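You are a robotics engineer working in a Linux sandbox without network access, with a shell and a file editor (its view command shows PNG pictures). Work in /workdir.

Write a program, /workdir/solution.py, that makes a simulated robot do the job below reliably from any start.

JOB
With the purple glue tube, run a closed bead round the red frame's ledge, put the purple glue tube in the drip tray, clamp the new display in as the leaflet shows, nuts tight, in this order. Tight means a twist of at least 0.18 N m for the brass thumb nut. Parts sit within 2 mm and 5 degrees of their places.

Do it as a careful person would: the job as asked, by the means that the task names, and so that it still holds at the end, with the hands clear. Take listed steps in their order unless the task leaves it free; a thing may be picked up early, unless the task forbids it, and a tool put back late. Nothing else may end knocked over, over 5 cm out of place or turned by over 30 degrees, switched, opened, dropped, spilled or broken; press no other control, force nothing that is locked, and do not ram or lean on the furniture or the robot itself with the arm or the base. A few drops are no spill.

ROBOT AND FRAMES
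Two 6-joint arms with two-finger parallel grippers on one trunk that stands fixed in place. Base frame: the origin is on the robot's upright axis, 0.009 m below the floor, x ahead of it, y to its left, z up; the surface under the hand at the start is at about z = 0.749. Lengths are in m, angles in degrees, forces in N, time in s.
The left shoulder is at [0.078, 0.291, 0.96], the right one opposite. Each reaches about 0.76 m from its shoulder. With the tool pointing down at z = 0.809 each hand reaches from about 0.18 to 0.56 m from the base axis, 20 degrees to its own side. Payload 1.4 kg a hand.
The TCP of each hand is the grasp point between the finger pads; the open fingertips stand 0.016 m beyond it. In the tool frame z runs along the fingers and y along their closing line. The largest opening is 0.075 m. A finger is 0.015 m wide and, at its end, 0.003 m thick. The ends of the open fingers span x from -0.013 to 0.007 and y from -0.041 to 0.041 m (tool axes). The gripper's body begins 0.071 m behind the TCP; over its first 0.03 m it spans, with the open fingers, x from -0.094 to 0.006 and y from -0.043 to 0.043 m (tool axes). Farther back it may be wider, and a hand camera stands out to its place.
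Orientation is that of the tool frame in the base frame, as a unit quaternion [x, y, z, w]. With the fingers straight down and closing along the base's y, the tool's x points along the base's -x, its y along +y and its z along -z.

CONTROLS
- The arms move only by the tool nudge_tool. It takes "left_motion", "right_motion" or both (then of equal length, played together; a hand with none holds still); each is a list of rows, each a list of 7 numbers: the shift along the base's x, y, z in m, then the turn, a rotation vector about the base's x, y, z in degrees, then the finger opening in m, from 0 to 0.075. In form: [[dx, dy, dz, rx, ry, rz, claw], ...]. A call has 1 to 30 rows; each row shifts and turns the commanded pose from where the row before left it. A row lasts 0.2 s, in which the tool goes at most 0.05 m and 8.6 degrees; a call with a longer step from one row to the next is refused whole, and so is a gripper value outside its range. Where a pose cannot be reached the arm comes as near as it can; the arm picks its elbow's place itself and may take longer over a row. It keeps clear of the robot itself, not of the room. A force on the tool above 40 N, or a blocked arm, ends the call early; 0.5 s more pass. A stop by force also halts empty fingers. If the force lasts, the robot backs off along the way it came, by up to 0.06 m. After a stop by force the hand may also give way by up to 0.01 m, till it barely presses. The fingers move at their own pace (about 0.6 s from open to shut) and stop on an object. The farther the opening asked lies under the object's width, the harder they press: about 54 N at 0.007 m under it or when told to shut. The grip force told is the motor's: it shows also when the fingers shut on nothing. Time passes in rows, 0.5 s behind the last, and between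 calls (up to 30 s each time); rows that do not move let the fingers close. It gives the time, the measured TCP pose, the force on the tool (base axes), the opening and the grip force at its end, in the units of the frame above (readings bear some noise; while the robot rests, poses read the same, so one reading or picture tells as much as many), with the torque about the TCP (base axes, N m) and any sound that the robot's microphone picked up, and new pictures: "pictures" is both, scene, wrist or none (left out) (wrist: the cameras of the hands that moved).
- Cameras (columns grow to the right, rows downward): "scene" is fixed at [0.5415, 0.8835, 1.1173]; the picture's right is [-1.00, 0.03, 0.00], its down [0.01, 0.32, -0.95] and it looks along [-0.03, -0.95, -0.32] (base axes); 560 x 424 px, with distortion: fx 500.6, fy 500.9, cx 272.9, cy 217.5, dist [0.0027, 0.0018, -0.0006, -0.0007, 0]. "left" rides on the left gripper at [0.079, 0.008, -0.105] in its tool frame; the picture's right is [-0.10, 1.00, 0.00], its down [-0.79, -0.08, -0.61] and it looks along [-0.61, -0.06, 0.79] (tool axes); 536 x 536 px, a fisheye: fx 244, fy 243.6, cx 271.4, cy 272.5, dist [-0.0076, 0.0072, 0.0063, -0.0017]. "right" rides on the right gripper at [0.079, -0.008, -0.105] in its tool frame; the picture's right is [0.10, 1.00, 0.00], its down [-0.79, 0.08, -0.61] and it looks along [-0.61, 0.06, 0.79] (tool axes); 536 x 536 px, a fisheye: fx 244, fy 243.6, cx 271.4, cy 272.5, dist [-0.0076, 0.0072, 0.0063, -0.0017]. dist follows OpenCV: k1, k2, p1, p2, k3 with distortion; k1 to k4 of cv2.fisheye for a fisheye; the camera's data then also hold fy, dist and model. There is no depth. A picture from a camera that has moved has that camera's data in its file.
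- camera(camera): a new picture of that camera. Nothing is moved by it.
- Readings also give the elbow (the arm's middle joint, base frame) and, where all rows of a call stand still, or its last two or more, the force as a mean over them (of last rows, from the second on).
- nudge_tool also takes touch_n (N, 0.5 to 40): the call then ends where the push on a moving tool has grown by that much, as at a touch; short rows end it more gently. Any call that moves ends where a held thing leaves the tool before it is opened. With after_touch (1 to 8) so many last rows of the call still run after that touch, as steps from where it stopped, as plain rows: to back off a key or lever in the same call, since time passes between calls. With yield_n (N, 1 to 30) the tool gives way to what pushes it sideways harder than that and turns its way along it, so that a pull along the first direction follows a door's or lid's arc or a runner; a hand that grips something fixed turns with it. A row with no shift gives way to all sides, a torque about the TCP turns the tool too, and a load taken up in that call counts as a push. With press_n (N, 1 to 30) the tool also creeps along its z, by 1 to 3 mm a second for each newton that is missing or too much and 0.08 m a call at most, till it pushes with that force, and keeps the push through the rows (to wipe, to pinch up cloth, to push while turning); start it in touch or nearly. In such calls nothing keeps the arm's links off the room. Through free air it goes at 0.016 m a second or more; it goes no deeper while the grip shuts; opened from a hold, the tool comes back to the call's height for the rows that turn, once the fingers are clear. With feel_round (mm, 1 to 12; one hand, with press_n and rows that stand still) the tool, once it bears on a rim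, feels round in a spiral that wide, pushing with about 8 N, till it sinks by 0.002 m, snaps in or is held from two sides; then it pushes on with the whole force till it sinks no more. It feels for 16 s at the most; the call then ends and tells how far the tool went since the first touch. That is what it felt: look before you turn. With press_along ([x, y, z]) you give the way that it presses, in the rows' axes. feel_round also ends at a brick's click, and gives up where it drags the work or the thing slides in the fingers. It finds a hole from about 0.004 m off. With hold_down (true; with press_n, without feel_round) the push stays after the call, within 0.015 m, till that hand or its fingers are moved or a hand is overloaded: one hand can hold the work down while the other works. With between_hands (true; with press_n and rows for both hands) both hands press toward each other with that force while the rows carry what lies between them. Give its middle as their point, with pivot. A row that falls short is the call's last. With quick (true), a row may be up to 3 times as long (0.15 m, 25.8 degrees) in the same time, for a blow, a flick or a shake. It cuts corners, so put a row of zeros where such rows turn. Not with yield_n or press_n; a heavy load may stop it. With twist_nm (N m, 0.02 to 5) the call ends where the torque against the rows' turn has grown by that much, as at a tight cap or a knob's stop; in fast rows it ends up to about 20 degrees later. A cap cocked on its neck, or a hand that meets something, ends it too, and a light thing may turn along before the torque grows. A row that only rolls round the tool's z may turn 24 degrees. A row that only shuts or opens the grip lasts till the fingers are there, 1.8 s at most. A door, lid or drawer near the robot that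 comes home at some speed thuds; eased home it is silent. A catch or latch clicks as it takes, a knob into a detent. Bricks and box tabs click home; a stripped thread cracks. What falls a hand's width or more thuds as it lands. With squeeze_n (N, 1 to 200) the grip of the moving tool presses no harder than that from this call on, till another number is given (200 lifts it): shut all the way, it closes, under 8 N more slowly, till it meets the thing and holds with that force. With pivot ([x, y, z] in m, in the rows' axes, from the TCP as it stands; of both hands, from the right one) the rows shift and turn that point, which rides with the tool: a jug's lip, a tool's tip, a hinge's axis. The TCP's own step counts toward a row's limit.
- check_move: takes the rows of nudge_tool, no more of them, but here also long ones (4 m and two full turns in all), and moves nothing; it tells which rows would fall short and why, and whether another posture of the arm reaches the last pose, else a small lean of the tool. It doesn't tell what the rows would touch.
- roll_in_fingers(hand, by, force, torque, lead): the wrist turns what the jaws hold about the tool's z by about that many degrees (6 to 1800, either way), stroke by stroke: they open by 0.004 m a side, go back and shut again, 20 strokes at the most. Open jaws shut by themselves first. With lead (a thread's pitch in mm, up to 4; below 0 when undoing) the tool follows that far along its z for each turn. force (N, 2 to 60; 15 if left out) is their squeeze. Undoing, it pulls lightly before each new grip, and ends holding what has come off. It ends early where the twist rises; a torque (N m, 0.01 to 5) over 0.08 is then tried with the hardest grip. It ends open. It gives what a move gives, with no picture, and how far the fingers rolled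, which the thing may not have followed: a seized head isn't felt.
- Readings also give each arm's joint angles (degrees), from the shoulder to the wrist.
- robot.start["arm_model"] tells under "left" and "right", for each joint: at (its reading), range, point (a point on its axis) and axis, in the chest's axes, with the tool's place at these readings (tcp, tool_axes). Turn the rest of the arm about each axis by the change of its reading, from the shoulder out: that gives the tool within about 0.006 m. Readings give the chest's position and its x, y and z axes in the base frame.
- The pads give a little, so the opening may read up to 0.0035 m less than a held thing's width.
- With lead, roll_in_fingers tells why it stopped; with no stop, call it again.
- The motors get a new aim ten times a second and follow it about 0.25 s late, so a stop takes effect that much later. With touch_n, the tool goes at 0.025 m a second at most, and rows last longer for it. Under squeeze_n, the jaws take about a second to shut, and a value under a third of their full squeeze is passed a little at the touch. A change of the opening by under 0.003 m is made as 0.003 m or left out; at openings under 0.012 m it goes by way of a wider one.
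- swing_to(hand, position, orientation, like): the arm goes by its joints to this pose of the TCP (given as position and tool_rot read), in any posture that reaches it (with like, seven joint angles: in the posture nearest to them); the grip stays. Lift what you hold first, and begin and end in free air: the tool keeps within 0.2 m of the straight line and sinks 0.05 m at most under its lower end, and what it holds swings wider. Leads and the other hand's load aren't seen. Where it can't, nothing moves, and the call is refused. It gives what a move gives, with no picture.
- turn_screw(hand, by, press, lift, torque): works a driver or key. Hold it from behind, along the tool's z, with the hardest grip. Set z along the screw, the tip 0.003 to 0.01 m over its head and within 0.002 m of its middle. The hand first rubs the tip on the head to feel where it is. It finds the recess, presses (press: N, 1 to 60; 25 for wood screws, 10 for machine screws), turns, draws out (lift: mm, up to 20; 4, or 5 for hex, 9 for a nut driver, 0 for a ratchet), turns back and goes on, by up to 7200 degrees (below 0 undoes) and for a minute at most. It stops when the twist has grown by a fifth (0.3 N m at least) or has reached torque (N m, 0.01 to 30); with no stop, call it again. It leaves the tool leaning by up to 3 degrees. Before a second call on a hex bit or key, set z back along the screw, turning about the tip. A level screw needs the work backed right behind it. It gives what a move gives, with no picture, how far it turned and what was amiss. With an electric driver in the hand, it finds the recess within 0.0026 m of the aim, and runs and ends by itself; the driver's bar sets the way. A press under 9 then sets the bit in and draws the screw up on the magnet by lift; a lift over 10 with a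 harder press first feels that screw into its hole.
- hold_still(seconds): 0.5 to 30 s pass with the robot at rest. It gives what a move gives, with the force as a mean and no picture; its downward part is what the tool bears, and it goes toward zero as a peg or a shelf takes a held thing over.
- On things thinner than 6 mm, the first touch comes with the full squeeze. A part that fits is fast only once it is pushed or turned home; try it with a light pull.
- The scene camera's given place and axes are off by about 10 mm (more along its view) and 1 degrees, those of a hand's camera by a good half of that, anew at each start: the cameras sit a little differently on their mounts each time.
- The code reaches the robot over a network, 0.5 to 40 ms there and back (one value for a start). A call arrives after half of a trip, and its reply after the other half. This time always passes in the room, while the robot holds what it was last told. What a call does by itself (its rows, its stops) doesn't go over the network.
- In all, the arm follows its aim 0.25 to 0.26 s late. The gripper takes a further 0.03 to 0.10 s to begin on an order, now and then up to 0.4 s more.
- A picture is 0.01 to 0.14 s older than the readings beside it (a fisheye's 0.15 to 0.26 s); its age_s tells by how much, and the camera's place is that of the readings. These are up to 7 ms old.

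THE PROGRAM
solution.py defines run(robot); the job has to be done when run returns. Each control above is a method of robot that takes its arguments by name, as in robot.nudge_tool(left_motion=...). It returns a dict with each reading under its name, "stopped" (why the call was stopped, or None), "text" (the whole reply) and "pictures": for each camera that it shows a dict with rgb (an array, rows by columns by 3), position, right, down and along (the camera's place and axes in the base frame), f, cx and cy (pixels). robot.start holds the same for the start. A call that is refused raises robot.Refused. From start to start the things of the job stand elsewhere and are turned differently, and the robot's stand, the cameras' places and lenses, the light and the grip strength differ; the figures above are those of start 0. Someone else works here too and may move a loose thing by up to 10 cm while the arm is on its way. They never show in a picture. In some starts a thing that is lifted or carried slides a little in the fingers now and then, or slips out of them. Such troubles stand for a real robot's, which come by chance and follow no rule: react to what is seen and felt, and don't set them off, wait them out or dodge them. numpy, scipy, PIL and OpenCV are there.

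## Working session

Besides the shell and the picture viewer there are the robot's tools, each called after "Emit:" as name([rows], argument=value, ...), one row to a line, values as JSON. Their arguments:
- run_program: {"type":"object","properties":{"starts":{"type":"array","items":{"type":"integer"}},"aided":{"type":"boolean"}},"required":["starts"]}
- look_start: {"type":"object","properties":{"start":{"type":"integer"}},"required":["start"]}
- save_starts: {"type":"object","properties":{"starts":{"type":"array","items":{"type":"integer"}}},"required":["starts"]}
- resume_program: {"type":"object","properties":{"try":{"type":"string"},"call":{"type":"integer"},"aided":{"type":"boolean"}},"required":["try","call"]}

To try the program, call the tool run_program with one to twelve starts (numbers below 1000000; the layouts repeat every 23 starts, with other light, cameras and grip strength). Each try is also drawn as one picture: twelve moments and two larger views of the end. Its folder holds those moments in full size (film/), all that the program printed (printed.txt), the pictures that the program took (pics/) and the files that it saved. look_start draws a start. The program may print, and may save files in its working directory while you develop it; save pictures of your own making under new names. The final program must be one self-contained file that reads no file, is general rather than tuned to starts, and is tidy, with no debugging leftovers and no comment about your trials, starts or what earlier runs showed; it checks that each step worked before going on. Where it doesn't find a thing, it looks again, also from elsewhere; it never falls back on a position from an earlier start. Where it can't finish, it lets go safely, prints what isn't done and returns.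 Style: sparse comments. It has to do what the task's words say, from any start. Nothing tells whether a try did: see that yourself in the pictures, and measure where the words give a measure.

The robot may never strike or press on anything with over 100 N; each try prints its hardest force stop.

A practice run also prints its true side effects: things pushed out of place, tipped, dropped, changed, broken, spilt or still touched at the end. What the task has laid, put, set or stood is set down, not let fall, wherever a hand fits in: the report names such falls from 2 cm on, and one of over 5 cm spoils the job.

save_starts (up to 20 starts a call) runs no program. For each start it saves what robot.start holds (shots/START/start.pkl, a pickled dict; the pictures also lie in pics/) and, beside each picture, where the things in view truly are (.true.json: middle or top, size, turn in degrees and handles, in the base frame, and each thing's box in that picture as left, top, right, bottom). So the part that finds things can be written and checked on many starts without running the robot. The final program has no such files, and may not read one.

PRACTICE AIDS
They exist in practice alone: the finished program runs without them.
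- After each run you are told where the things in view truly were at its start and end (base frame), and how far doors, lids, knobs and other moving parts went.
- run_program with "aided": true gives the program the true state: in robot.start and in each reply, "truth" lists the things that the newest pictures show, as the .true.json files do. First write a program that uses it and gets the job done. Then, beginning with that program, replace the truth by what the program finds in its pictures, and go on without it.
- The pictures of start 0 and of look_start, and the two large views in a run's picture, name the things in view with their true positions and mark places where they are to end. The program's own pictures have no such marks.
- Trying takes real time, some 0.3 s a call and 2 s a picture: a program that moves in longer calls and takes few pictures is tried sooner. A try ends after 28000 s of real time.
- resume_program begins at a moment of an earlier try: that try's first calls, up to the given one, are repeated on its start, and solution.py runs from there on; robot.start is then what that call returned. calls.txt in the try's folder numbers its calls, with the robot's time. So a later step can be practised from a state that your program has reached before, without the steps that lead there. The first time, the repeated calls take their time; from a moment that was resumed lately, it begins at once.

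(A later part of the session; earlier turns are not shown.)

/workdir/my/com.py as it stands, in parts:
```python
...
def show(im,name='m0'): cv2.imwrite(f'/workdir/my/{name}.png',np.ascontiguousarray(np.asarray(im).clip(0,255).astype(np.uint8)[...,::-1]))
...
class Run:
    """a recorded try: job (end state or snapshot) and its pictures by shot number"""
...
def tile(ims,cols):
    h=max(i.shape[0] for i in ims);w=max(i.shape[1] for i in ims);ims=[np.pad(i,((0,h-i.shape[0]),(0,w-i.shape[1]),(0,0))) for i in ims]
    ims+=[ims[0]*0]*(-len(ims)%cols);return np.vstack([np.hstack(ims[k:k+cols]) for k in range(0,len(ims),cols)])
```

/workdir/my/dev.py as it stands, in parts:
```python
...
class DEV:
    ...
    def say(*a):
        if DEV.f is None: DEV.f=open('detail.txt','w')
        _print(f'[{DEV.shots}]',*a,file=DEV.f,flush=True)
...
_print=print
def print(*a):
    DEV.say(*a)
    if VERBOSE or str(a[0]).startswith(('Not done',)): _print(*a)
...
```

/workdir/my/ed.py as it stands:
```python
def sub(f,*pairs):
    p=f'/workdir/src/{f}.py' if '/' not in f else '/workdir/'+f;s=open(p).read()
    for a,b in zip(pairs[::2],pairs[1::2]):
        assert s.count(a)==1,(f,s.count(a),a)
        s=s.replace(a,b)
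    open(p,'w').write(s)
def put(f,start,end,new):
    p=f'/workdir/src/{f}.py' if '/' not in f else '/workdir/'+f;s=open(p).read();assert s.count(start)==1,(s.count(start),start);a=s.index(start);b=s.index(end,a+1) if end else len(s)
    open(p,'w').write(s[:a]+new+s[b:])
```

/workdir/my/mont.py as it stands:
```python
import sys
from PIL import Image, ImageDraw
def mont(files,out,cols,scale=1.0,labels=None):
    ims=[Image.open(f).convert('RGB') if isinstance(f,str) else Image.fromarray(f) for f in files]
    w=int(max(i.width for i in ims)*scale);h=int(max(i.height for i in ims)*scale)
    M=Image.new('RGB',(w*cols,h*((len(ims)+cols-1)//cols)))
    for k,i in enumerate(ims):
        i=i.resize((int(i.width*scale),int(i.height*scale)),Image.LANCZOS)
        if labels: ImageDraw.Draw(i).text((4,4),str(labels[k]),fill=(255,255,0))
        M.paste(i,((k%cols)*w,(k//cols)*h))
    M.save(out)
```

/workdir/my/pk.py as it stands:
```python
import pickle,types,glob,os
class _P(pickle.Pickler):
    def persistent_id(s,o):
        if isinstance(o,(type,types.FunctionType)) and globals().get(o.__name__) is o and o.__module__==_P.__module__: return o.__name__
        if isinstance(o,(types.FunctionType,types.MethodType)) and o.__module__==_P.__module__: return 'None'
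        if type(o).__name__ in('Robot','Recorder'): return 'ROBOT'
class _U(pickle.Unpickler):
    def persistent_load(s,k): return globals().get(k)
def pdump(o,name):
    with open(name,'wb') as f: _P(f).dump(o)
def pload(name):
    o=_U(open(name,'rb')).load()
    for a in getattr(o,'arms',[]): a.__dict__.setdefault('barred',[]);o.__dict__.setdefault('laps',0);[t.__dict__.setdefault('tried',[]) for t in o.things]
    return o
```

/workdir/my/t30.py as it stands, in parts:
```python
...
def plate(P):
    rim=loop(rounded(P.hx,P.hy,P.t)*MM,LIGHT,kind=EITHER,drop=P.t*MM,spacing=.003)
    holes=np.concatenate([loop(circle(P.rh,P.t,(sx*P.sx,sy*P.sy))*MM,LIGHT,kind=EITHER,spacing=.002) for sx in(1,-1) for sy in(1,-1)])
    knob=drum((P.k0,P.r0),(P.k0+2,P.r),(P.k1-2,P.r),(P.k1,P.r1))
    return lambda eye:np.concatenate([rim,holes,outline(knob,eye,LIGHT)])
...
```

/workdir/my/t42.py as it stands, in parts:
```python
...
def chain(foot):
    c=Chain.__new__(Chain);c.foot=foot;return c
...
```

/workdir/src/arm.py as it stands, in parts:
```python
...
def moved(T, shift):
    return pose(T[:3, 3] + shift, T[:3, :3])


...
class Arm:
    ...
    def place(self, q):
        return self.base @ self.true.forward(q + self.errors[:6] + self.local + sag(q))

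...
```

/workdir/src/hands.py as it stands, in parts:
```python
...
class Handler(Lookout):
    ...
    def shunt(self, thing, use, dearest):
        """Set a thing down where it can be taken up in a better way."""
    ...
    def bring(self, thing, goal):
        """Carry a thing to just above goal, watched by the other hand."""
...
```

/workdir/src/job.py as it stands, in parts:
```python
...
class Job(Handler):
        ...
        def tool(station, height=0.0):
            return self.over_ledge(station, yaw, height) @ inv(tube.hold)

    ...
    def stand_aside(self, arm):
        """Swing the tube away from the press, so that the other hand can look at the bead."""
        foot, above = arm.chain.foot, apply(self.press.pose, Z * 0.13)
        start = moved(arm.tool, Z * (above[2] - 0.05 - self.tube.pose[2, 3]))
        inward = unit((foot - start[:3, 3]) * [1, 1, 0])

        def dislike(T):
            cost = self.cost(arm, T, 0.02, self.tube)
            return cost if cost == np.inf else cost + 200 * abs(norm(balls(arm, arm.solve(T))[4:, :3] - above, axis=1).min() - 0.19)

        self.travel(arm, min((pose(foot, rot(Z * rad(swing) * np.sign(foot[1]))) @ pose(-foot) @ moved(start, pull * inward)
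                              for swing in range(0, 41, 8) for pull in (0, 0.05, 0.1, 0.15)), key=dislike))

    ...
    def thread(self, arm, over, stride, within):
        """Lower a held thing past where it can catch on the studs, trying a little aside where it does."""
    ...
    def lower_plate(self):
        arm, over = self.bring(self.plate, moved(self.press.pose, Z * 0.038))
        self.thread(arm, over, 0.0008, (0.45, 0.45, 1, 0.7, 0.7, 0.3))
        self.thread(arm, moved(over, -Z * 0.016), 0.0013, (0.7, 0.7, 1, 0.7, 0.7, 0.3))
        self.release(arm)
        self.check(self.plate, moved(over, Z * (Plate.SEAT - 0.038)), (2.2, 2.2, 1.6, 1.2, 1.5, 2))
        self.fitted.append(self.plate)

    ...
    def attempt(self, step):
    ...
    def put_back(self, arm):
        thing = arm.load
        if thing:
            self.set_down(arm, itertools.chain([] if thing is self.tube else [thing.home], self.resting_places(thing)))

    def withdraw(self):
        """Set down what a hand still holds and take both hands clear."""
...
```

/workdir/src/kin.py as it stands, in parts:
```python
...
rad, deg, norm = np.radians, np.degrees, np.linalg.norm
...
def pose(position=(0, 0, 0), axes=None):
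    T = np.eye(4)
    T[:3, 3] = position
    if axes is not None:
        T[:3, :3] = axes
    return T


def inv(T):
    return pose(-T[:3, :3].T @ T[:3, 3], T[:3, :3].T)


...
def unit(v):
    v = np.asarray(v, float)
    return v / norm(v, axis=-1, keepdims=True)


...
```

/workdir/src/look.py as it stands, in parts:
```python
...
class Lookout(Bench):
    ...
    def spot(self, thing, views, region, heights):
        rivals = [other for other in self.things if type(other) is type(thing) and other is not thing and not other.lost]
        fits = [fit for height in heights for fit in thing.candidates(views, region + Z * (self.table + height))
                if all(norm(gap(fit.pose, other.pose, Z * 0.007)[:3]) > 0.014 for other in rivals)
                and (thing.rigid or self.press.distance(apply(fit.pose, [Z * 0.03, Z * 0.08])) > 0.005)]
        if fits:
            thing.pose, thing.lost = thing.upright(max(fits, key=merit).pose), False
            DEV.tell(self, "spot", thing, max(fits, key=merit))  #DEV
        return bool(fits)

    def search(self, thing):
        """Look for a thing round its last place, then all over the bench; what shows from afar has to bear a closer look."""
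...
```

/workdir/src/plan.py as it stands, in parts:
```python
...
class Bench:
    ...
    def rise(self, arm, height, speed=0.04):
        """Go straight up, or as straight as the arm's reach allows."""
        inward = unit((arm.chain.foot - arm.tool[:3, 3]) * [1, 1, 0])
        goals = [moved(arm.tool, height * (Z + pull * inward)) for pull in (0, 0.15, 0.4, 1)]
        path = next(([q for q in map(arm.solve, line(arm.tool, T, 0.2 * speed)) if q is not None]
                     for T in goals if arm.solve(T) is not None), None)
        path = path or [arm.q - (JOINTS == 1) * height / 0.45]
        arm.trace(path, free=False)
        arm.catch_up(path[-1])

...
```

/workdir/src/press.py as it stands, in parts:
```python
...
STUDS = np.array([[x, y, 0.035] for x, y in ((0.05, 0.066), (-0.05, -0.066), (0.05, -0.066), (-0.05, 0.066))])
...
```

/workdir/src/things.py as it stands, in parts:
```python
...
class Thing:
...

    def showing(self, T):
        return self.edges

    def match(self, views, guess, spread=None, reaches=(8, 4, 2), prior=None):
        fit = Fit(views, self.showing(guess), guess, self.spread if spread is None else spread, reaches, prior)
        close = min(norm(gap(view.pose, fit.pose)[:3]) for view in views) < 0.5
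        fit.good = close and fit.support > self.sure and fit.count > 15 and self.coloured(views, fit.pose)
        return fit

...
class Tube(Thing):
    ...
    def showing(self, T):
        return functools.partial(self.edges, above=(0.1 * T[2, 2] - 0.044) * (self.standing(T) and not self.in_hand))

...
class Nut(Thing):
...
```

View /workdir/my/m0.png

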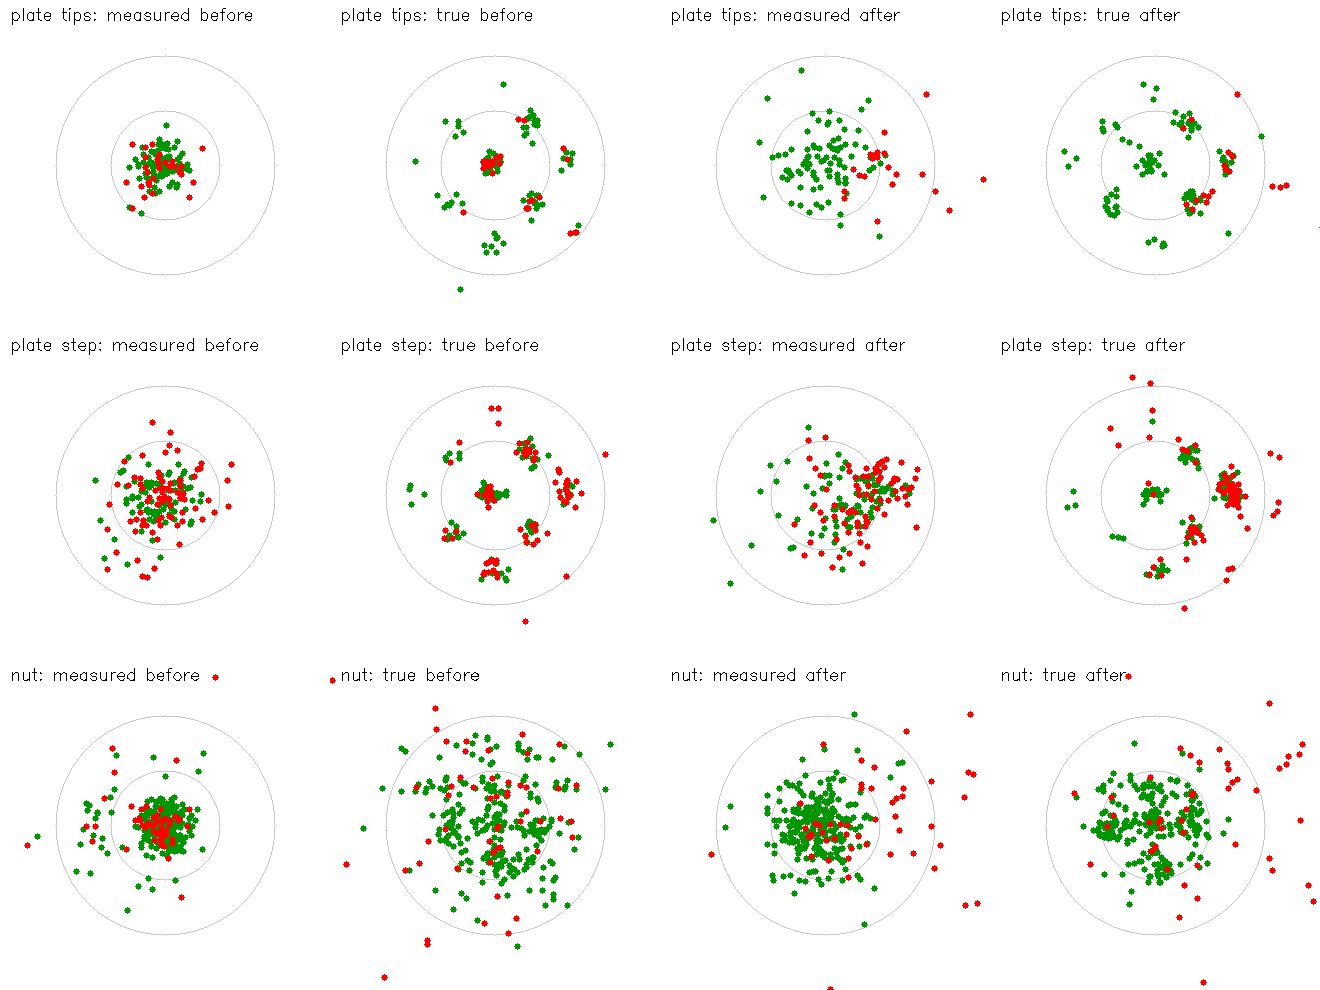

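```bash
cd /workdir && grep -n "self.log.append" src/arm.py | cut -c1-260; sed -n 296,317p src/arm.py; cat > my/pu.py <<'E'
import sys,re; sys.path.insert(0,'my')
from com import *
for name in ('074_start1056','073_start1021','073_start1055','073_start1000'):
    r=Run(name);job=r.job;L=open(r.dir+'/detail.txt').read().splitlines();last=pre=None;print(name)
    for l in L:
        m=re.search(r'choose .* (left|right) cost',l)
        if m: arm=job.arms[m[1]=='right']
        m=re.search(r'\[(\d+)\] measure\d* press plate.*at \[(.*?)\]',l)
        if m: pre,last=last,(int(m[1]),np.array(m[2].split(),float))
        elif 'measure' in l: last=pre=None
        m=re.search(r'\] thread \[(.*?)\]',l)
        if m and pre and pre[1][2]<28:
            idx={e[4]:i for i,e in enumerate(arm.log) if isinstance(e[0],str)}
            a,b=idx[pre[0]],idx[last[0]];e=arm.log[a]
            hold=inv(arm.place(e[1]))@e[6];p0=e[6][:3,3];rad_=unit((p0-arm.chain.foot)*[1,1,0]);R=np.array([rad_,np.cross(Z,rad_),Z])
            s0=R@job.press.pose[:3,:3]@pre[1][:3]
            pts=[s0+R@((arm.place(x[1])@hold)[:3,3]-p0)*1000 for x in arm.log[a:b]]
            print(' ',' '.join('%.1f,%.1f/%.1f'%tuple(p) for p in pts),'=> %.1f,%.1f/%.1f'%tuple(R@job.press.pose[:3,:3]@last[1][:3]))
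E
python my/pu.py
```

```text
219:            self.log.append((np.array(path[row:row + 30]), self.claw, {k: v for k, v in reply.items() if k.startswith(self.side) or k == "clock"}, self.q))  #DEV
355:        self.log.append(("look", self.q, self.opening, view.pose, DEV.shots, self.truth, self.load and self.load.pose))  #DEV

    def pulse(self, change, free=True):
        before = self.q
        rest, kick = self.friction.kick(change)
        self.follow([before + rest, before + rest + kick, before + rest], 1.2)
        went, kicked = self.q - before, Friction.KICKED
        if abs(went - change).max() > rad(1.4):
            self.friction = Friction()
            self.rejoin()
        elif free:
            self.friction.kicked(went, change * kicked)
            self.friction.held(self.aimed() - self.q, went * ~kicked, change * ~kicked, 0.6)
        self.log[-1] += (change, self.friction.state.copy())  #DEV

    def twist(self, point):
        """The torque on the tool about the upright through a point."""
        return (self.reply[self.side + "_moment"] + np.cross(self.tool[:3, 3] - point, self.reply[self.side + "_contact_force"]))[2]

    def miss(self, T, point, within):
        """How far the tool is off T, in units of the tolerances (mm and degrees)."""
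        return gap(self.tool, T, point) / metric(within)

074_start1056Traceback (most recent call last):
  File "/workdir/my/pu.py", line 17, in <module>
    pts=[s0+R@((arm.place(x[1])@hold)[:3,3]-p0)*1000 for x in arm.log[a:b]]
                ~~~~~~~~~^^^^^^
  File "<string>", line 159, in place
  File "<string>", line 104, in sag
TypeError: 'int' object is not subscriptable
```

```bash
cd /workdir && sed -i 's/arm.place(x\[1\])@hold/arm.place(x[1] if isinstance(x[0],str) else x[3])@hold/' my/pu.py && python my/pu.py
```

```text
074_start1056
  -0.6,-0.4/21.5 -0.2,0.3/18.9 -0.7,0.1/17.3 0.1,0.5/16.5 0.0,0.5/16.2 0.2,0.5/16.4 0.2,0.5/16.4 => 0.4,0.4/18.0
  -1.1,-1.3/21.2 -1.4,-2.5/18.8 -0.9,-2.1/18.2 -0.5,-0.6/18.1 -0.6,-1.1/18.2 -0.6,-1.1/17.9 -0.6,-1.1/17.8 => 0.0,-1.3/19.2
  0.3,-0.5/21.8 -1.0,-0.1/18.3 1.1,0.8/22.4 0.5,0.1/21.1 0.8,0.9/20.9 0.6,0.2/19.6 1.1,0.4/18.9 0.9,0.4/18.4 0.9,0.4/18.5 1.1,0.4/18.7 1.1,0.4/18.6 => 1.0,0.5/19.1
  0.1,-0.1/22.1 0.7,0.1/21.9 0.4,-0.5/21.9 0.4,-0.1/18.4 0.4,-0.1/15.9 0.6,-0.1/16.8 -0.1,-0.5/15.3 => 0.6,0.1/17.7
  -1.0,-0.5/21.2 0.0,-0.5/20.9 -0.6,-0.2/20.7 -0.7,-0.2/20.5 -0.1,-0.7/20.9 0.1,-0.5/20.8 -0.1,-0.7/20.7 -0.1,-0.8/20.7 -0.2,-0.9/20.7 0.1,-0.7/20.6 0.1,-0.9/20.7 => -0.6,-0.5/19.2
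  -0.1,-0.1/21.9 -0.8,-0.1/19.9 -0.5,0.4/17.9 -0.1,-0.0/18.2 -0.4,1.1/18.2 -0.2,0.4/18.0 -0.4,0.5/17.7 => 0.1,0.1/19.2
  1.2,0.5/21.7 0.9,1.4/21.1 0.8,1.3/18.2 0.9,0.4/17.7 0.6,0.4/17.7 0.7,0.6/17.8 0.3,0.8/17.6 0.2,0.8/17.6 => 0.8,0.3/18.1
  -1.0,-0.1/22.2 0.6,0.4/19.9 0.7,-0.0/20.3 0.2,0.1/20.2 -0.5,0.0/18.3 -0.4,0.0/18.0 -0.5,0.3/18.2 0.7,0.4/16.2 0.5,0.2/15.7 0.1,0.0/15.7 0.1,0.0/15.4 => 0.6,-0.1/17.3
  -0.5,-1.5/22.1 -0.2,-1.9/22.3 0.1,-2.2/22.5 -0.0,-1.7/22.4 0.0,-2.3/21.7 -0.1,-1.9/20.9 0.0,-2.3/20.0 0.4,-2.0/19.8 -0.3,-2.3/18.6 0.0,-1.9/18.8 -0.0,-2.3/18.8 => -0.5,-1.1/18.9
  0.7,0.5/22.6 0.6,0.2/22.3 0.8,-0.3/22.5 0.8,0.0/22.6 0.7,0.4/22.1 0.9,-0.2/22.1 1.0,-0.0/22.0 1.2,0.4/21.9 0.9,0.1/20.4 0.9,0.6/20.1 1.1,0.1/18.9 1.0,0.6/18.7 0.7,0.3/18.7 1.2,0.6/18.8 => 1.1,0.6/19.1
  -0.6,0.0/22.3 1.2,0.6/21.9 -1.1,0.7/20.6 0.9,0.7/18.2 1.1,0.6/18.5 0.5,0.7/18.7 -0.1,0.7/16.8 0.9,0.8/15.2 0.7,0.7/15.0 0.5,0.7/15.4 0.6,1.0/15.7 => 0.9,0.0/16.7
073_start1021
  -0.5,0.2/21.4 0.9,0.1/20.1 0.0,-0.1/20.0 0.9,-0.2/18.7 0.7,-0.2/18.2 0.7,-0.2/18.2 1.1,-0.3/18.2 1.0,-0.2/18.2 1.0,-0.2/18.3 1.0,-0.2/18.2 => 0.9,0.4/19.3
  -0.0,1.1/21.3 0.0,1.2/20.7 -0.0,1.1/18.5 0.1,1.3/18.4 0.1,1.2/18.4 0.1,1.3/18.4 0.2,1.1/18.3 0.1,1.5/17.9 0.2,1.3/17.7 0.1,1.4/17.7 => -0.4,0.6/19.2
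  0.5,0.4/22.7 0.6,0.6/20.8 1.4,0.0/19.6 -0.3,0.9/18.4 1.3,-0.5/18.6 1.2,-0.0/18.5 1.1,0.0/18.5 1.4,0.1/18.8 1.3,0.0/18.5 1.2,0.1/18.4 1.3,0.0/18.4 => 0.9,0.6/18.7
  -0.9,0.1/22.4 -0.4,-1.3/21.3 1.0,-1.5/21.0 -0.8,-1.4/18.8 -0.5,-1.3/16.6 -0.4,-1.2/15.7 -0.5,0.0/15.7 -0.8,0.2/15.6 -0.1,0.1/16.6 => -0.2,-0.2/20.3
  1.0,0.4/21.7 1.0,0.1/18.6 1.1,0.3/18.6 0.9,0.3/18.3 0.9,0.1/18.4 0.8,0.2/18.3 0.9,0.3/18.4 0.8,0.1/18.4 0.9,0.1/18.5 => 0.7,0.6/18.8
  0.0,0.9/21.2 -0.2,0.6/20.2 0.1,0.3/19.7 0.3,0.0/17.8 0.2,0.2/17.7 0.2,0.2/17.6 0.2,0.3/17.5 0.2,0.3/17.5 => -0.1,1.1/18.1
  0.7,-0.0/21.9 1.1,-0.2/19.4 0.2,-0.6/17.5 0.9,-0.3/15.4 0.9,-0.3/15.4 0.8,-0.3/15.4 0.9,-0.3/15.3 => -0.1,0.6/16.6
073_start1055
  -0.1,-0.1/22.5 0.8,-0.1/22.1 0.2,-0.0/20.9 0.4,0.0/19.2 1.4,0.2/18.9 1.5,-0.3/18.9 1.3,-0.2/18.5 1.5,-0.2/18.8 1.4,-0.3/18.5 1.4,-0.2/18.5 1.5,-0.8/18.5 => 1.3,-0.1/18.3
  -0.7,0.8/22.8 -0.6,0.7/21.7 -0.4,0.6/20.8 -1.2,0.5/18.7 -0.8,0.5/16.7 -0.8,0.3/15.2 => -1.0,0.6/15.7
073_start1000
  0.4,0.1/21.7 1.0,0.1/20.3 0.5,0.4/18.3 1.0,0.4/16.3 1.1,0.1/16.1 0.9,0.5/15.9 1.1,0.1/16.4 => 1.0,-0.0/16.0
```

```bash
cd /workdir && python - <<'E'
import sys; sys.path.insert(0,'my')
from ed import *
sub('job','''        self.thread(arm, moved(over, -Z * 0.016), 0.0013, (0.7, 0.7, 1, 0.7, 0.7, 0.3))
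''','''        # The studs widen lower down, and an arm that bears on something creeps outward.
        self.thread(arm, moved(over, 0.0007 * arm.inward(over) - Z * 0.016), 0.0011, (0.7, 0.7, 1, 0.7, 0.7, 0.3))
''','''        inward = unit((foot - start[:3, 3]) * [1, 1, 0])
''','''        inward = arm.inward(start)
''')
sub('plan','''        inward = unit((arm.chain.foot - arm.tool[:3, 3]) * [1, 1, 0])
        goals = [moved(arm.tool, height * (Z + pull * inward)) for''','''        goals = [moved(arm.tool, height * (Z + pull * arm.inward(arm.tool))) for''')
sub('arm','''    def miss(self, T, point, within):''','''    def inward(self, T):
        return unit((self.chain.foot - T[:3, 3]) * [1, 1, 0])

    def miss(self, T, point, within):''')
E
cat my/mk.sh; sed -n 1,200p my/dev.py | grep -n -i "resume\|pkl\|FROM\|snap" | head -20; grep -n "left the tool" runs/074_start1002/calls.txt | head; tail -5 runs/074_start1002/calls.txt | cut -c1-200; ls runs/074_start1002
```

```text
#!/bin/bash
# usage: mk.sh "FROM='031_start21/s0';SKIP=();LAST=99;VERBOSE=1"
cd /workdir; (cat src/{kin,cam,fit,grip,arm,press,tube,parts,scan,things,plan,look,hands,job}.py my/pk.py my/dev.py; echo "FROM=None;SKIP=();LAST=99;VERBOSE=0"; echo "$1") > solution.py
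37:    if FROM:
38:        job=pload(f'/workdir/runs/{FROM}.pkl');DEV.shots=job.shots
63:            job.k=k+1;job.shots=DEV.shots;pdump(job,f's{k}.pkl')
68:        job.shots=DEV.shots;pdump(job,'end.pkl');_print(' '.join(line_),'pics',DEV.shots,'cpu',round(time.process_time()))
1341 1573.5 s nudge_tool
1342 1574.4 s nudge_tool
1343 1605.2 s swing_to
1344 1611.7 s nudge_tool
1345 1614.2 s nudge_tool
calls.txt
detail.txt
end.pkl
film
film.png
pale.npy
pics
printed.txt
s0.pkl
s1.pkl
s2.pkl
s3.pkl
s4.pkl
s5.pkl
s6.pkl
solution.py
```

```bash
cd /workdir && awk '$2>1355 && $2<1366' runs/074_start1002/calls.txt; sed -n 30,70p my/dev.py | cut -c1-200; my/mk.sh "FROM='074_start1002/s6'"
```

```text
1223 1355.7 s nudge_tool
1224 1359.8 s nudge_tool
1225 1360.8 s hold_still
1226 1360.8 s camera
    if k>5: job.pad.pose=moved(P,Z*.0078);job.pad.hand=job.arms[0];job.fitted=[job.display,job.pad]
    if k>6: job.plate.home=job.plate.pose;job.plate.pose=moved(P,Z*.0157);job.plate.hand=job.arms[1];job.fitted.append(job.plate)
    free=[apply(P@inv(job.true),t['centre']) for c in('scene','left','right') for t in robot.camera(camera=c)['truth'] if 'nut' in t['name']]
    for j in range(max(0,(k-7)//2)):
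        n=max((n for n in job.nuts if n.stud is None),key=lambda n:min(norm(p-n.centre) for p in free))
        n.stud=j;n.home=n.pose;n.pose=P@pose(STUDS[j]-Z*.0105);n.hand=job.arms[0];n.drags=(.08,);job.fitted.append(n)
def run(robot):
    if FROM:
        job=pload(f'/workdir/runs/{FROM}.pkl');DEV.shots=job.shots
        for a in job.arms: a.robot=robot
    else:
        job=Job(robot);job.k=0
        if globals().get('SHORT'): job.dry=[0,1,30,31]
        if 'truth' in robot.start:
            f=[t for t in robot.start['truth'] if t['name']=='red frame'][0];job.true=pose(np.array(f['centre'])-[0,0,.004],rot(Z*rad(f['yaw']+180)))
    if 'REBUILD' in globals(): rebuild(job,robot,REBUILD)
    line_=[]
    if START in globals().get('DROP',{}):
        dose=Job.dose;job.dry=list(range(DROP[START]-1,DROP[START]+8));done=[]
        def drop(self,arm,station,yaw):
            if station==DROP[START] and not done:
                done.append(1);arm.load=None;arm.grip(.04,4);self.tube.lost=True;raise Setback('test drop')
            dose(self,arm,station,yaw)
        Job.dose=drop;globals()['LAST']=3
    if globals().get('SHORT'): Job.gaps=lambda *a:[]
    try:
        if 'EXP' in globals(): return EXP(job)
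        for k,(name,step) in enumerate(job.steps()):
            if k<job.k or k in SKIP: continue
            if k>LAST: break
            ok=job.attempt(step);t=max(a.reply['clock'] for a in job.arms)
            line_.append(f'{k}:{t:.1f}');DEV.say('== step',k,name,ok,t,'cpu',round(time.process_time()))
            if not ok: print('Not done:',name);break
            job.k=k+1;job.shots=DEV.shots;pdump(job,f's{k}.pkl')
        if LAST==99: job.withdraw()
    except Exception as e:
        import traceback;DEV.say(traceback.format_exc());_print('CRASH',repr(e)[:80])
    finally:
        job.shots=DEV.shots;pdump(job,'end.pkl');_print(' '.join(line_),'pics',DEV.shots,'cpu',round(time.process_time()))
```

Emit:
resume_program(try="074_start1002", call=1226, aided=true)

```text
start 1002: the program ran to its end; ended at 3350 s after 1188 calls; force stops 0; side effects: none; picture: runs/075_start1002/film.png
truly, at the start (base frame, m): purple glue tube middle [0.566, -0.026, 0.823], turned 4.0 degrees; red frame middle [0.398, 0.06, 0.749], turned 175.0 degrees; drip top [0.568, 0.156, 0.737], turned -78.0 degrees; new display middle [0.309, 0.308, 0.747], turned 174.0 degrees; rubber press pad middle [0.413, 0.297, 0.75], turned -96.0 degrees; clear press plate middle [0.525, -0.179, 0.764], turned -12.0 degrees; brass thumb nut middle [0.292, -0.316, 0.74], turned -32.0 degrees; brass thumb nut middle [0.266, 0.088, 0.74], turned -88.0 degrees; brass thumb nut middle [0.247, -0.174, 0.74], turned -141.0 degrees; brass thumb nut middle [0.402, -0.088, 0.746], turned -110.0 degrees; clamp rest middle [0.443, -0.163, 0.74], turned -95.0 degrees; display rest middle [0.359, 0.303, 0.74], turned -96.0 degrees; glue stand middle [0.566, -0.026, 0.764],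 turned -86.0 degrees; teal mister middle [0.385, -0.406, 0.788], turned -95.0 degrees; drip tray middle [0.568, 0.156, 0.742], turned -78.0 degrees; blue swab tube middle [0.486, -0.4, 0.774], turned -95.0 degrees
truly, at the end (base frame, m): purple glue tube middle [0.561, 0.162, 0.749], turned 5.0 degrees; red frame middle [0.398, 0.06, 0.749], turned 175.0 degrees; drip top [0.568, 0.156, 0.737], turned -78.0 degrees; new display middle [0.397, 0.061, 0.751], turned 175.0 degrees; rubber press pad middle [0.398, 0.06, 0.757], turned 85.0 degrees; clear press plate middle [0.398, 0.061, 0.778], turned 85.0 degrees; brass thumb nut middle [0.442, -0.01, 0.775], turned -150.0 degrees; brass thumb nut middle [0.354, 0.131, 0.776], turned -60.0 degrees; brass thumb nut middle [0.342, -0.001, 0.776], turned -58.0 degrees; brass thumb nut middle [0.454, 0.121, 0.775], turned -84.0 degrees; yellow lens brush middle [0.367, -0.484, 0.786], turned -95.0 degrees; cleaning caddy middle [0.258, -0.474, 0.75], turned -95.0 degrees; teal mister middle [0.385, -0.406, 0.788], turned -95.0 degrees; orange squeegee middle [0.37, -0.56, 0.764], turned -75.0 degrees; display rest middle [0.359, 0.303, 0.74], turned -96.0 degrees; red dust blower middle [0.478, -0.485, 0.792], turned -95.0 degrees
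7:1664.9 8:1839.5 9:2018.7 10:2196.6 11:2286.9 12:2464.2 13:2582.1 14:2756.6 15:3332.0 16:3344.7 pics 431 cpu 134
```

```bash
cd /workdir && grep -i "setback\|shunt\|choose\|spot\|>>" runs/075_start1002/detail.txt | cut -c1-160 | head -30; python my/final.py && cp solution.py old/solution_076.py
```

```text
[300] choose thumb nut left cost 0.3 q [-56.  58. -20.  37.   6.  65.] tilt 14 b 0.0 u 0.1 s 0
[302] Setback: the left arm does not reach there.
[302] choose thumb nut left cost 0.7 q [-51.  61. -27.  42.  16. -49.] tilt 20 b 0.0 u 0.1 s 0
[306]    >> stopped in row 3 (left hand): the held thing left the tool; the commanded pose is now the measured one
[306] Setback: the thumb nut slipped out of the fingers.
[310] spot thumb nut 294 0.76 True d [ 0.   0.   0.   3.  -4.7  0.1] at [  18.6 -145.5   -6.4    3.1   -4.6    2.9] col [36. 88.] ERR [ 2.2  1.3 -0.4]
[310] choose thumb nut left cost 0.6 q [-49.  57. -19.  30.   1.  -4.] tilt 20 b 0.0 u 0.1 s 0
[330] Setback: the thumb nut does not come to rest over its place.
[330] choose thumb nut left cost 0.1 q False tilt 16 b 0.0 u 0.1 s 0
[345] choose thumb nut right cost 0.3 q [ 38.  25.  45.  24.   1. -36.] tilt 0 b 0.0 u 0.1 s 0
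[348] Setback: the thumb nut is not where it was.
[352] spot thumb nut 223 0.67 True d [ 0.   0.   0.  -1.8  3.2  0. ] at [-114.4 -326.   -11.9   -1.9    3.1    2.9] col [71. 95.] ERR [ 2.2 -1.4  0.1]
[352] choose thumb nut right cost 0.4 q [ 1. 17. 59. 18.  0. 77.] tilt 0 b 0.0 u 0.1 s 0
[373] choose thumb nut right cost 0.4 q [  3.  26.  44.  24.   1. -41.] tilt 0 b 0.0 u 0.2 s 0
[392] choose thumb nut left cost 0.3 q [-51.  33.  29.  27.   1.  24.] tilt 0 b 0.0 u 0.1 s 0
unused []
 in showing {'T'}
lines 2387 longest 150 False
```

```bash
cd /workdir && my/mk.sh "FROM='074_start1002/end';LAST=8" && tail -2 solution.py
```

```text
FROM=None;SKIP=();LAST=99;VERBOSE=0
FROM='074_start1002/end';LAST=8
```

Emit:
resume_program(try="074_start1002", call=1345, aided=true)

```text
start 1002: the program ran to its end; ended at 2064 s after 210 calls; force stops 0; side effects: dp nut3 on the floor; picture: runs/076_start1002/film.png
truly, at the start (base frame, m): purple glue tube middle [0.566, -0.026, 0.823], turned 4.0 degrees; red frame middle [0.398, 0.06, 0.749], turned 175.0 degrees; drip top [0.568, 0.156, 0.737], turned -78.0 degrees; new display middle [0.309, 0.308, 0.747], turned 174.0 degrees; rubber press pad middle [0.413, 0.297, 0.75], turned -96.0 degrees; clear press plate middle [0.525, -0.179, 0.764], turned -12.0 degrees; brass thumb nut middle [0.292, -0.316, 0.74], turned -32.0 degrees; brass thumb nut middle [0.266, 0.088, 0.74], turned -88.0 degrees; brass thumb nut middle [0.247, -0.174, 0.74], turned -141.0 degrees; brass thumb nut middle [0.402, -0.088, 0.746], turned -110.0 degrees; clamp rest middle [0.443, -0.163, 0.74], turned -95.0 degrees; display rest middle [0.359, 0.303, 0.74], turned -96.0 degrees; glue stand middle [0.566,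 -0.026, 0.764], turned -86.0 degrees; teal mister middle [0.385, -0.406, 0.788], turned -95.0 degrees; drip tray middle [0.568, 0.156, 0.742], turned -78.0 degrees; blue swab tube middle [0.486, -0.4, 0.774], turned -95.0 degrees
truly, at the end (base frame, m): purple glue tube middle [0.561, 0.162, 0.749], turned 5.0 degrees; red frame middle [0.398, 0.06, 0.749], turned 175.0 degrees; drip top [0.568, 0.156, 0.737], turned -78.0 degrees; new display middle [0.397, 0.061, 0.751], turned 175.0 degrees; rubber press pad middle [0.398, 0.06, 0.757], turned 85.0 degrees; clear press plate middle [0.398, 0.061, 0.778], turned 85.0 degrees; brass thumb nut middle [0.292, -0.316, 0.74], turned -32.0 degrees; brass thumb nut middle [0.266, 0.088, 0.74], turned -88.0 degrees; brass thumb nut middle [0.247, -0.174, 0.74], turned -141.0 degrees; yellow lens brush middle [0.367, -0.484, 0.786], turned -95.0 degrees; teal mister middle [0.384, -0.407, 0.788], turned -86.0 degrees; red dust blower middle [0.478, -0.485, 0.792], turned -95.0 degrees; orange squeegee middle [0.37, -0.56, 0.764], turned -75.0 degrees; blue swab tube middle [0.486, -0.4, 0.774], turned -95.0 degrees; white mister cap middle [0.47, -0.569, 0.746], turned -95.0 degrees; cleaning caddy middle [0.258, -0.474, 0.75], turned -95.0 degrees
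Not done: thumb nut 1 onto its stud
7:2063.8 pics 376 cpu 163
```

```bash
cd /workdir && head -40 runs/076_start1002/detail.txt | cut -c1-200; sed -n 1344,1356p runs/076_start1002/calls.txt; head -12 runs/076_start1002/calls.txt
```

```text
[321] shunt 2 right [-70.7  70.7   0.   29.   -2.2  75.9]
[321] Setback: the thumb nut slipped out of the fingers.
[337] spot thumb nut 267 0.58 True d [0. 0. 0. 0. 0. 0.] at [ 308.3 -421.1   42.5   19.2   30.5  -37.6] col [14. 20.] ERR [383.6 -40.5  53.3]
[341] Setback: the thumb nut is not in sight.
[345] spot thumb nut 118 0.44 True d [0. 0. 0. 0. 0. 0.] at [-201.  -349.7    0.3    0.6   96.6    2. ] col [ 96. 101.] ERR [ -64.  -103.3    4.5]
[345] Setback: no hand can get at the thumb nut.
[349] spot thumb nut 159 0.43 True d [0. 0. 0. 0. 0. 0.] at [ -64.3 -384.     7.1  -93.2   25.3  131.3] col [ 94. 101.] ERR [ 2.6  2.7 14.3]
[349] shunt 6 left [  0.    0.  100.   28.4   2.   74.7]
[349]    >> heard: thud, thud, thud, thud
[351] refit thumb nut 55 0.55 True d [ -0.4  -2.3   1.2 -17.2 -15.7 -23.2] at [ -64.5 -386.3    8.2 -101.1   55.1   99. ] col [87. 89.] ERR [ 3.8  2.9 12.7]
[351] Setback: the left arm does not reach there.
[351] shunt 6 right [  0.    0.  100.   28.4  16.4  74.7]
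[353] refit thumb nut 63 0.63 True d [ -1.4  -2.7  -4.1 -11.7  -8.    9.3] at [ -65.7 -389.     4.1 -121.4   55.9   92.5] col [90. 95.] ERR [ 2.  -0.9  6.9]
[353]    >> right hand out of reach, approached as far as the arm can: row 4 (row 4: the arm would meet the robot's body; short by 0.021 m and 0.0 degrees)
[353]    >> the right wrist leant on something, up to 10 N
[353] Setback: a move of the right arm was cut short (out of reach).
[353]    >> the right wrist leant on something, up to 7 N
[353]    >> right hand out of reach, approached as far as the arm can: row 1 (row 1: the arm would meet the robot's body; short by 0.01 m and 1.0 degrees)
[353]    >> the right wrist leant on something, up to 6 N
[353] Setback: no hand can get at the thumb nut.
[353]    >> right hand out of reach, approached as far as the arm can: row 1 (row 1: the arm would meet the robot's body; short by 0.011 m and 1.0 degrees)
[353]    >> right hand out of reach, approached as far as the arm can: row 1 (row 1: the arm would meet the robot's body; short by 0.013 m and 0.0 degrees)
[365] spot thumb nut 315 0.64 True d [0. 0. 0. 0. 0. 0.] at [ 307.  -501.9   43.7   17.7   37.9  -52.2] col [19. 22.] ERR [ 382.6 -121.6   54. ]
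[369] Setback: the thumb nut is not in sight.
[373] spot thumb nut 147 0.51 True d [0. 0. 0. 0. 0. 0.] at [  22.9 -554.4    1.6  -72.6   74.7   64.7] col [ 95. 100.] ERR [  95.9 -163.7    5.8]
[373] shunt 6 right [  0.    0.  100.   28.4  16.4  74.7]
[375] refit thumb nut 58 0.58 True d [-0.5  0.3  0.3 -3.6  1.5 11.1] at [  22.3 -554.1    1.9  -83.4   72.4   71.5] col [94. 96.] ERR [  94.  -163.5    5.6]
[376] refit thumb nut 14 0.39 False d [-5.   0.8  0.8 -0.1 -0.   0.3] at [  17.3 -553.6    2.6  -83.8   72.3   71.7] col [94. 96.] ERR [  88.9 -163.     6.4]
[376] Setback: the thumb nut is not where it was.
[376] == step 7 thumb nut 1 onto its stud False 2063.8 cpu 163
[376] Not done: thumb nut 1 onto its stud
1344 1613.3 s nudge_tool
1345 1615.8 s nudge_tool
1346 1625.4 s nudge_tool
1347 1626.5 s nudge_tool
1348 1628.9 s nudge_tool
1349 1630.8 s nudge_tool
1350 1631.8 s hold_still
1351 1631.8 s camera
1352 1635.4 s nudge_tool
1353 1636.4 s hold_still
1354 1636.5 s camera
1355 1639.6 s nudge_tool
1356 1640.6 s hold_still
1 5.9 s nudge_tool
2 9.4 s nudge_tool
3 11.1 s nudge_tool
4 12.1 s hold_still
5 12.1 s camera
6 14.9 s nudge_tool
7 15.9 s hold_still
8 15.9 s camera
9 18.4 s nudge_tool
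10 19.4 s hold_still
11 19.4 s camera
12 21.9 s nudge_tool
```

View /workdir/runs/076_start1002/film.png

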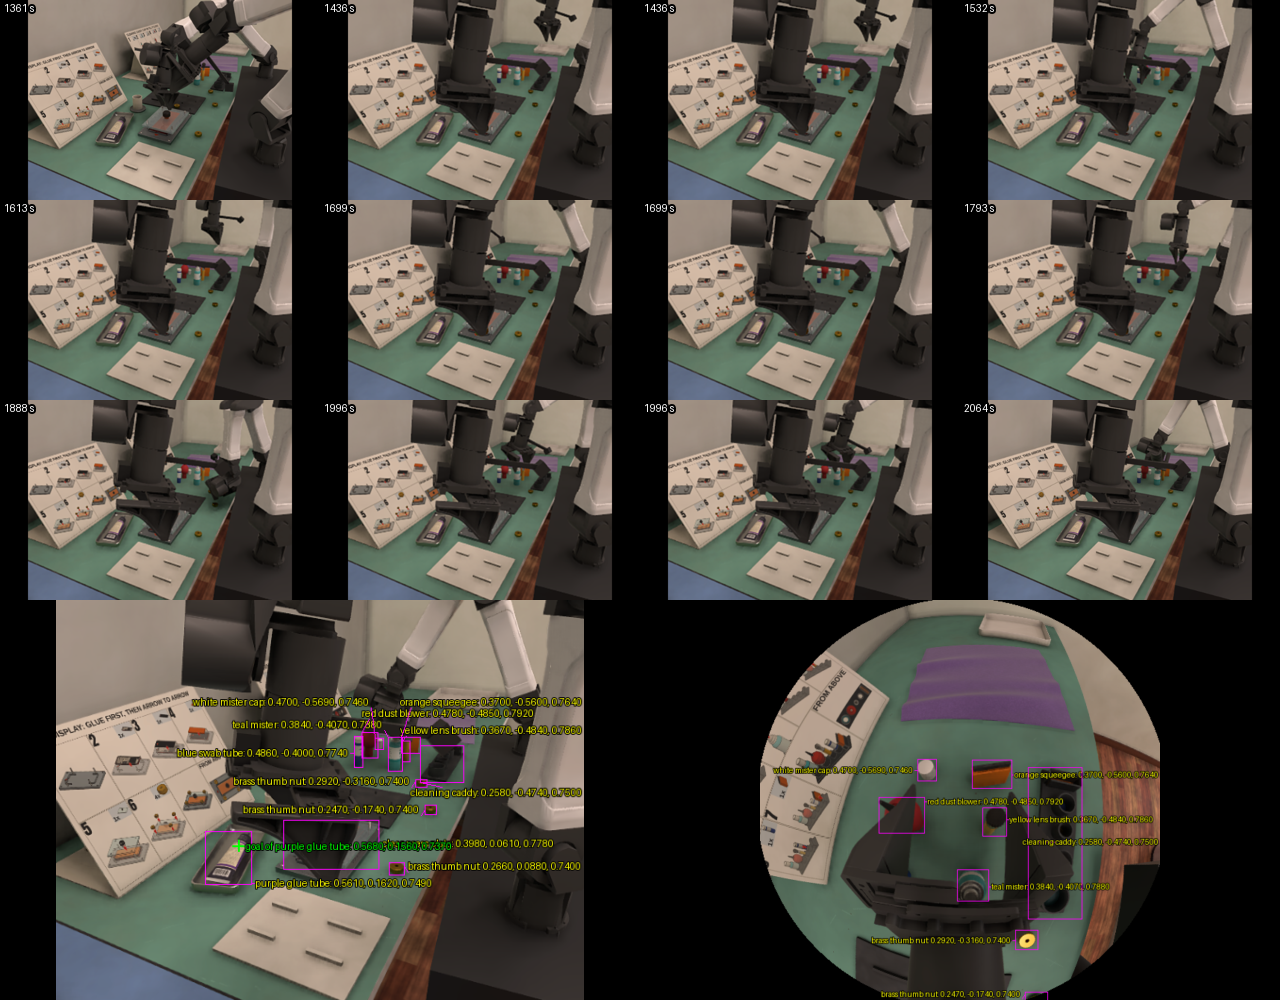

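```bash
cd /workdir && ls runs/076_start1002/film && python - <<'E'
import sys; sys.path.insert(0,'my')
from com import *
import glob
r=Run('076_start1002');a=r.job.arms[1]
print([(e[2]['clock'],e[2]['right_opening']) for e in a.log if not isinstance(e[0],str) and 1568<e[2]['clock']<1632])
F=sorted(glob.glob('runs/076_start1002/film/*.png'))
show(tile([cv2.resize(cv2.imread(f)[:330,200:,::-1],None,fx=1.4,fy=1.4) for f in (F[0],F[1],F[3],F[4])],4))
E
```

```text
00_1361s.png
01_1436s.png
02_1436s.png
03_1532s.png
04_1613s.png
05_1699s.png
06_1699s.png
07_1793s.png
08_1888s.png
09_1996s.png
10_1996s.png
11_2064s.png
[(1568.8, 0.025), (1570.1, 0.025), (1571.0, 0.0243), (1573.5, 0.0243), (1574.4, 0.0243), (1611.7, 0.0243), (1614.2, 0.0243), (1625.4, 0.0), (1626.5, 0.014), (1628.9, 0.014), (1630.8, 0.014)]
```

View /workdir/my/m0.png

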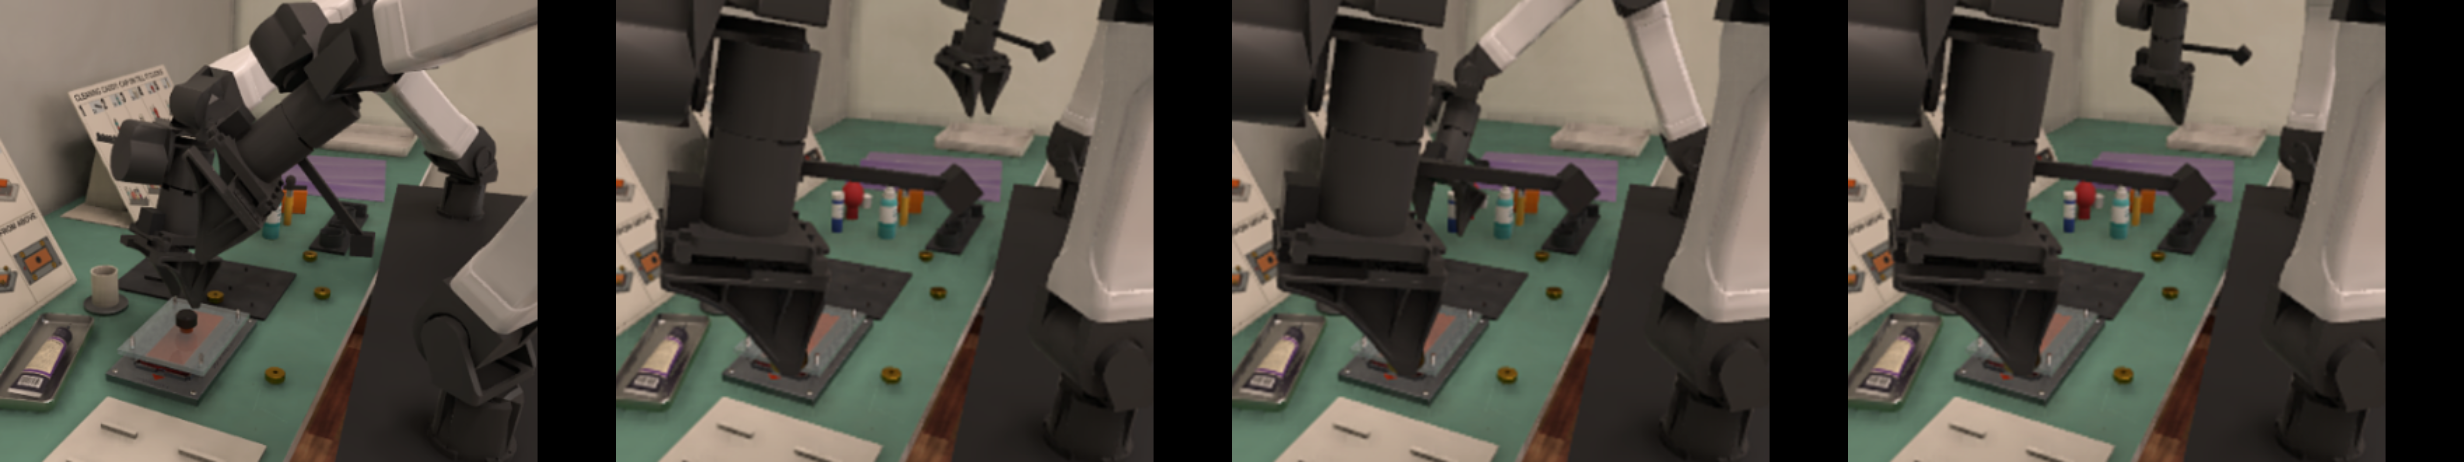

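```bash
cd /workdir && python - <<'E'
import sys; sys.path.insert(0,'my')
from ed import *
sub('things','''    def showing(self, T):
        return self.edges if self.in_hand or abs(T[2, 2]) > 0.7 else tipped_nut_edges
''','''    def showing(self, T):
        return self.edges if self.in_hand or abs(T[2, 2]) > 0.7 else tipped_nut_edges

    def candidates(self, views, ground, count=10):
        """A nut rests flat or on its rim; unless it is the right way up, it has to show plainly."""
        return [fit for fit in super().candidates(views, ground, count)
                if fit.pose[2, 2] > 0.9 or fit.support > (0.65 if 0.3 < abs(fit.pose[2, 2]) < 0.9 else 0.53)]
''')
sub('look','''Z * 0.007)[:3]) > 0.014 for''','''Z * 0.007)[:3]) > 0.017 for''')
E
cat > my/e22.py <<'E'
def EXP(job):
    job.attempt(job.take_stock)
    top=job.press.pose@pose(STUDS[0]+Z*.0025);out=[]
    for nut in job.nuts[:3]:
        nut.stances=lambda:[*map(Nut.on_rim,range(45,360,90))]
        ok=job.attempt(lambda:(nut.lost and job.search(nut),job.shunt(nut,lambda a,g:0,np.inf)))
        del nut.stances
        DEV.say('== tipped',ok,nut.pose[:3,2]);nut.lost=True
        ok2=job.attempt(lambda:job.bring(nut,top));DEV.say('== brought',ok2,nut.pose[:3,2]*100)
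        ok3=job.attempt(lambda:job.put_back(nut.hand));out.append((ok,ok2,ok3))
    job.withdraw();_print(out)
E
my/mk.sh "$(cat my/e22.py)"; python - <<'E'
import re,glob,numpy as np
T=[]
for f in glob.glob('/workdir/runs/0[5-7]*/detail.txt'):
    for m in re.finditer(r'\[(\d+)\] spot thumb nut (\d+) (\S+) True.*at \[(.*?)\].*ERR \[(.*?)\]',open(f).read()):
        a=np.array(m[4].split(),float);e=np.linalg.norm(np.array(m[5].split(),float));t=np.hypot(*a[3:5])
        if t>18 or e>8: print(f[14:-11],m[1],m[2],m[3],'tilt %.0f err %.0f'%(t,e))
        T.append(t)
print(len(T),np.percentile(T,[50,90,95]))
E
```

```text
063_start177 18 350 0.72 tilt 21 err 1
052_start92 18 390 0.71 tilt 21 err 3
056_start138 18 410 0.72 tilt 22 err 2
062_start179 18 327 0.78 tilt 25 err 5
054_start131 18 377 0.83 tilt 21 err 2
054_start133 18 275 0.58 tilt 19 err 3
052_start94 328 189 0.65 tilt 112 err 3
073_start1002 325 293 0.50 tilt 68 err 389
073_start1002 366 276 0.52 tilt 45 err 490
052_start109 18 350 0.78 tilt 19 err 1
054_start132 18 380 0.80 tilt 20 err 2
076_start1002 337 267 0.58 tilt 36 err 389
076_start1002 345 118 0.44 tilt 97 err 122
076_start1002 349 159 0.43 tilt 97 err 15
076_start1002 365 315 0.64 tilt 42 err 405
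076_start1002 373 147 0.51 tilt 104 err 190
066_start194 18 278 0.55 tilt 19 err 4
063_start179 18 331 0.74 tilt 26 err 4
063_start179 26 241 0.74 tilt 146 err 3
074_start1002 310 271 0.71 tilt 176 err 2
074_start1002 317 270 0.70 tilt 172 err 3
073_start1052 18 303 0.72 tilt 21 err 2
295 [ 7.64852927 12.25176595 21.36273384]
```

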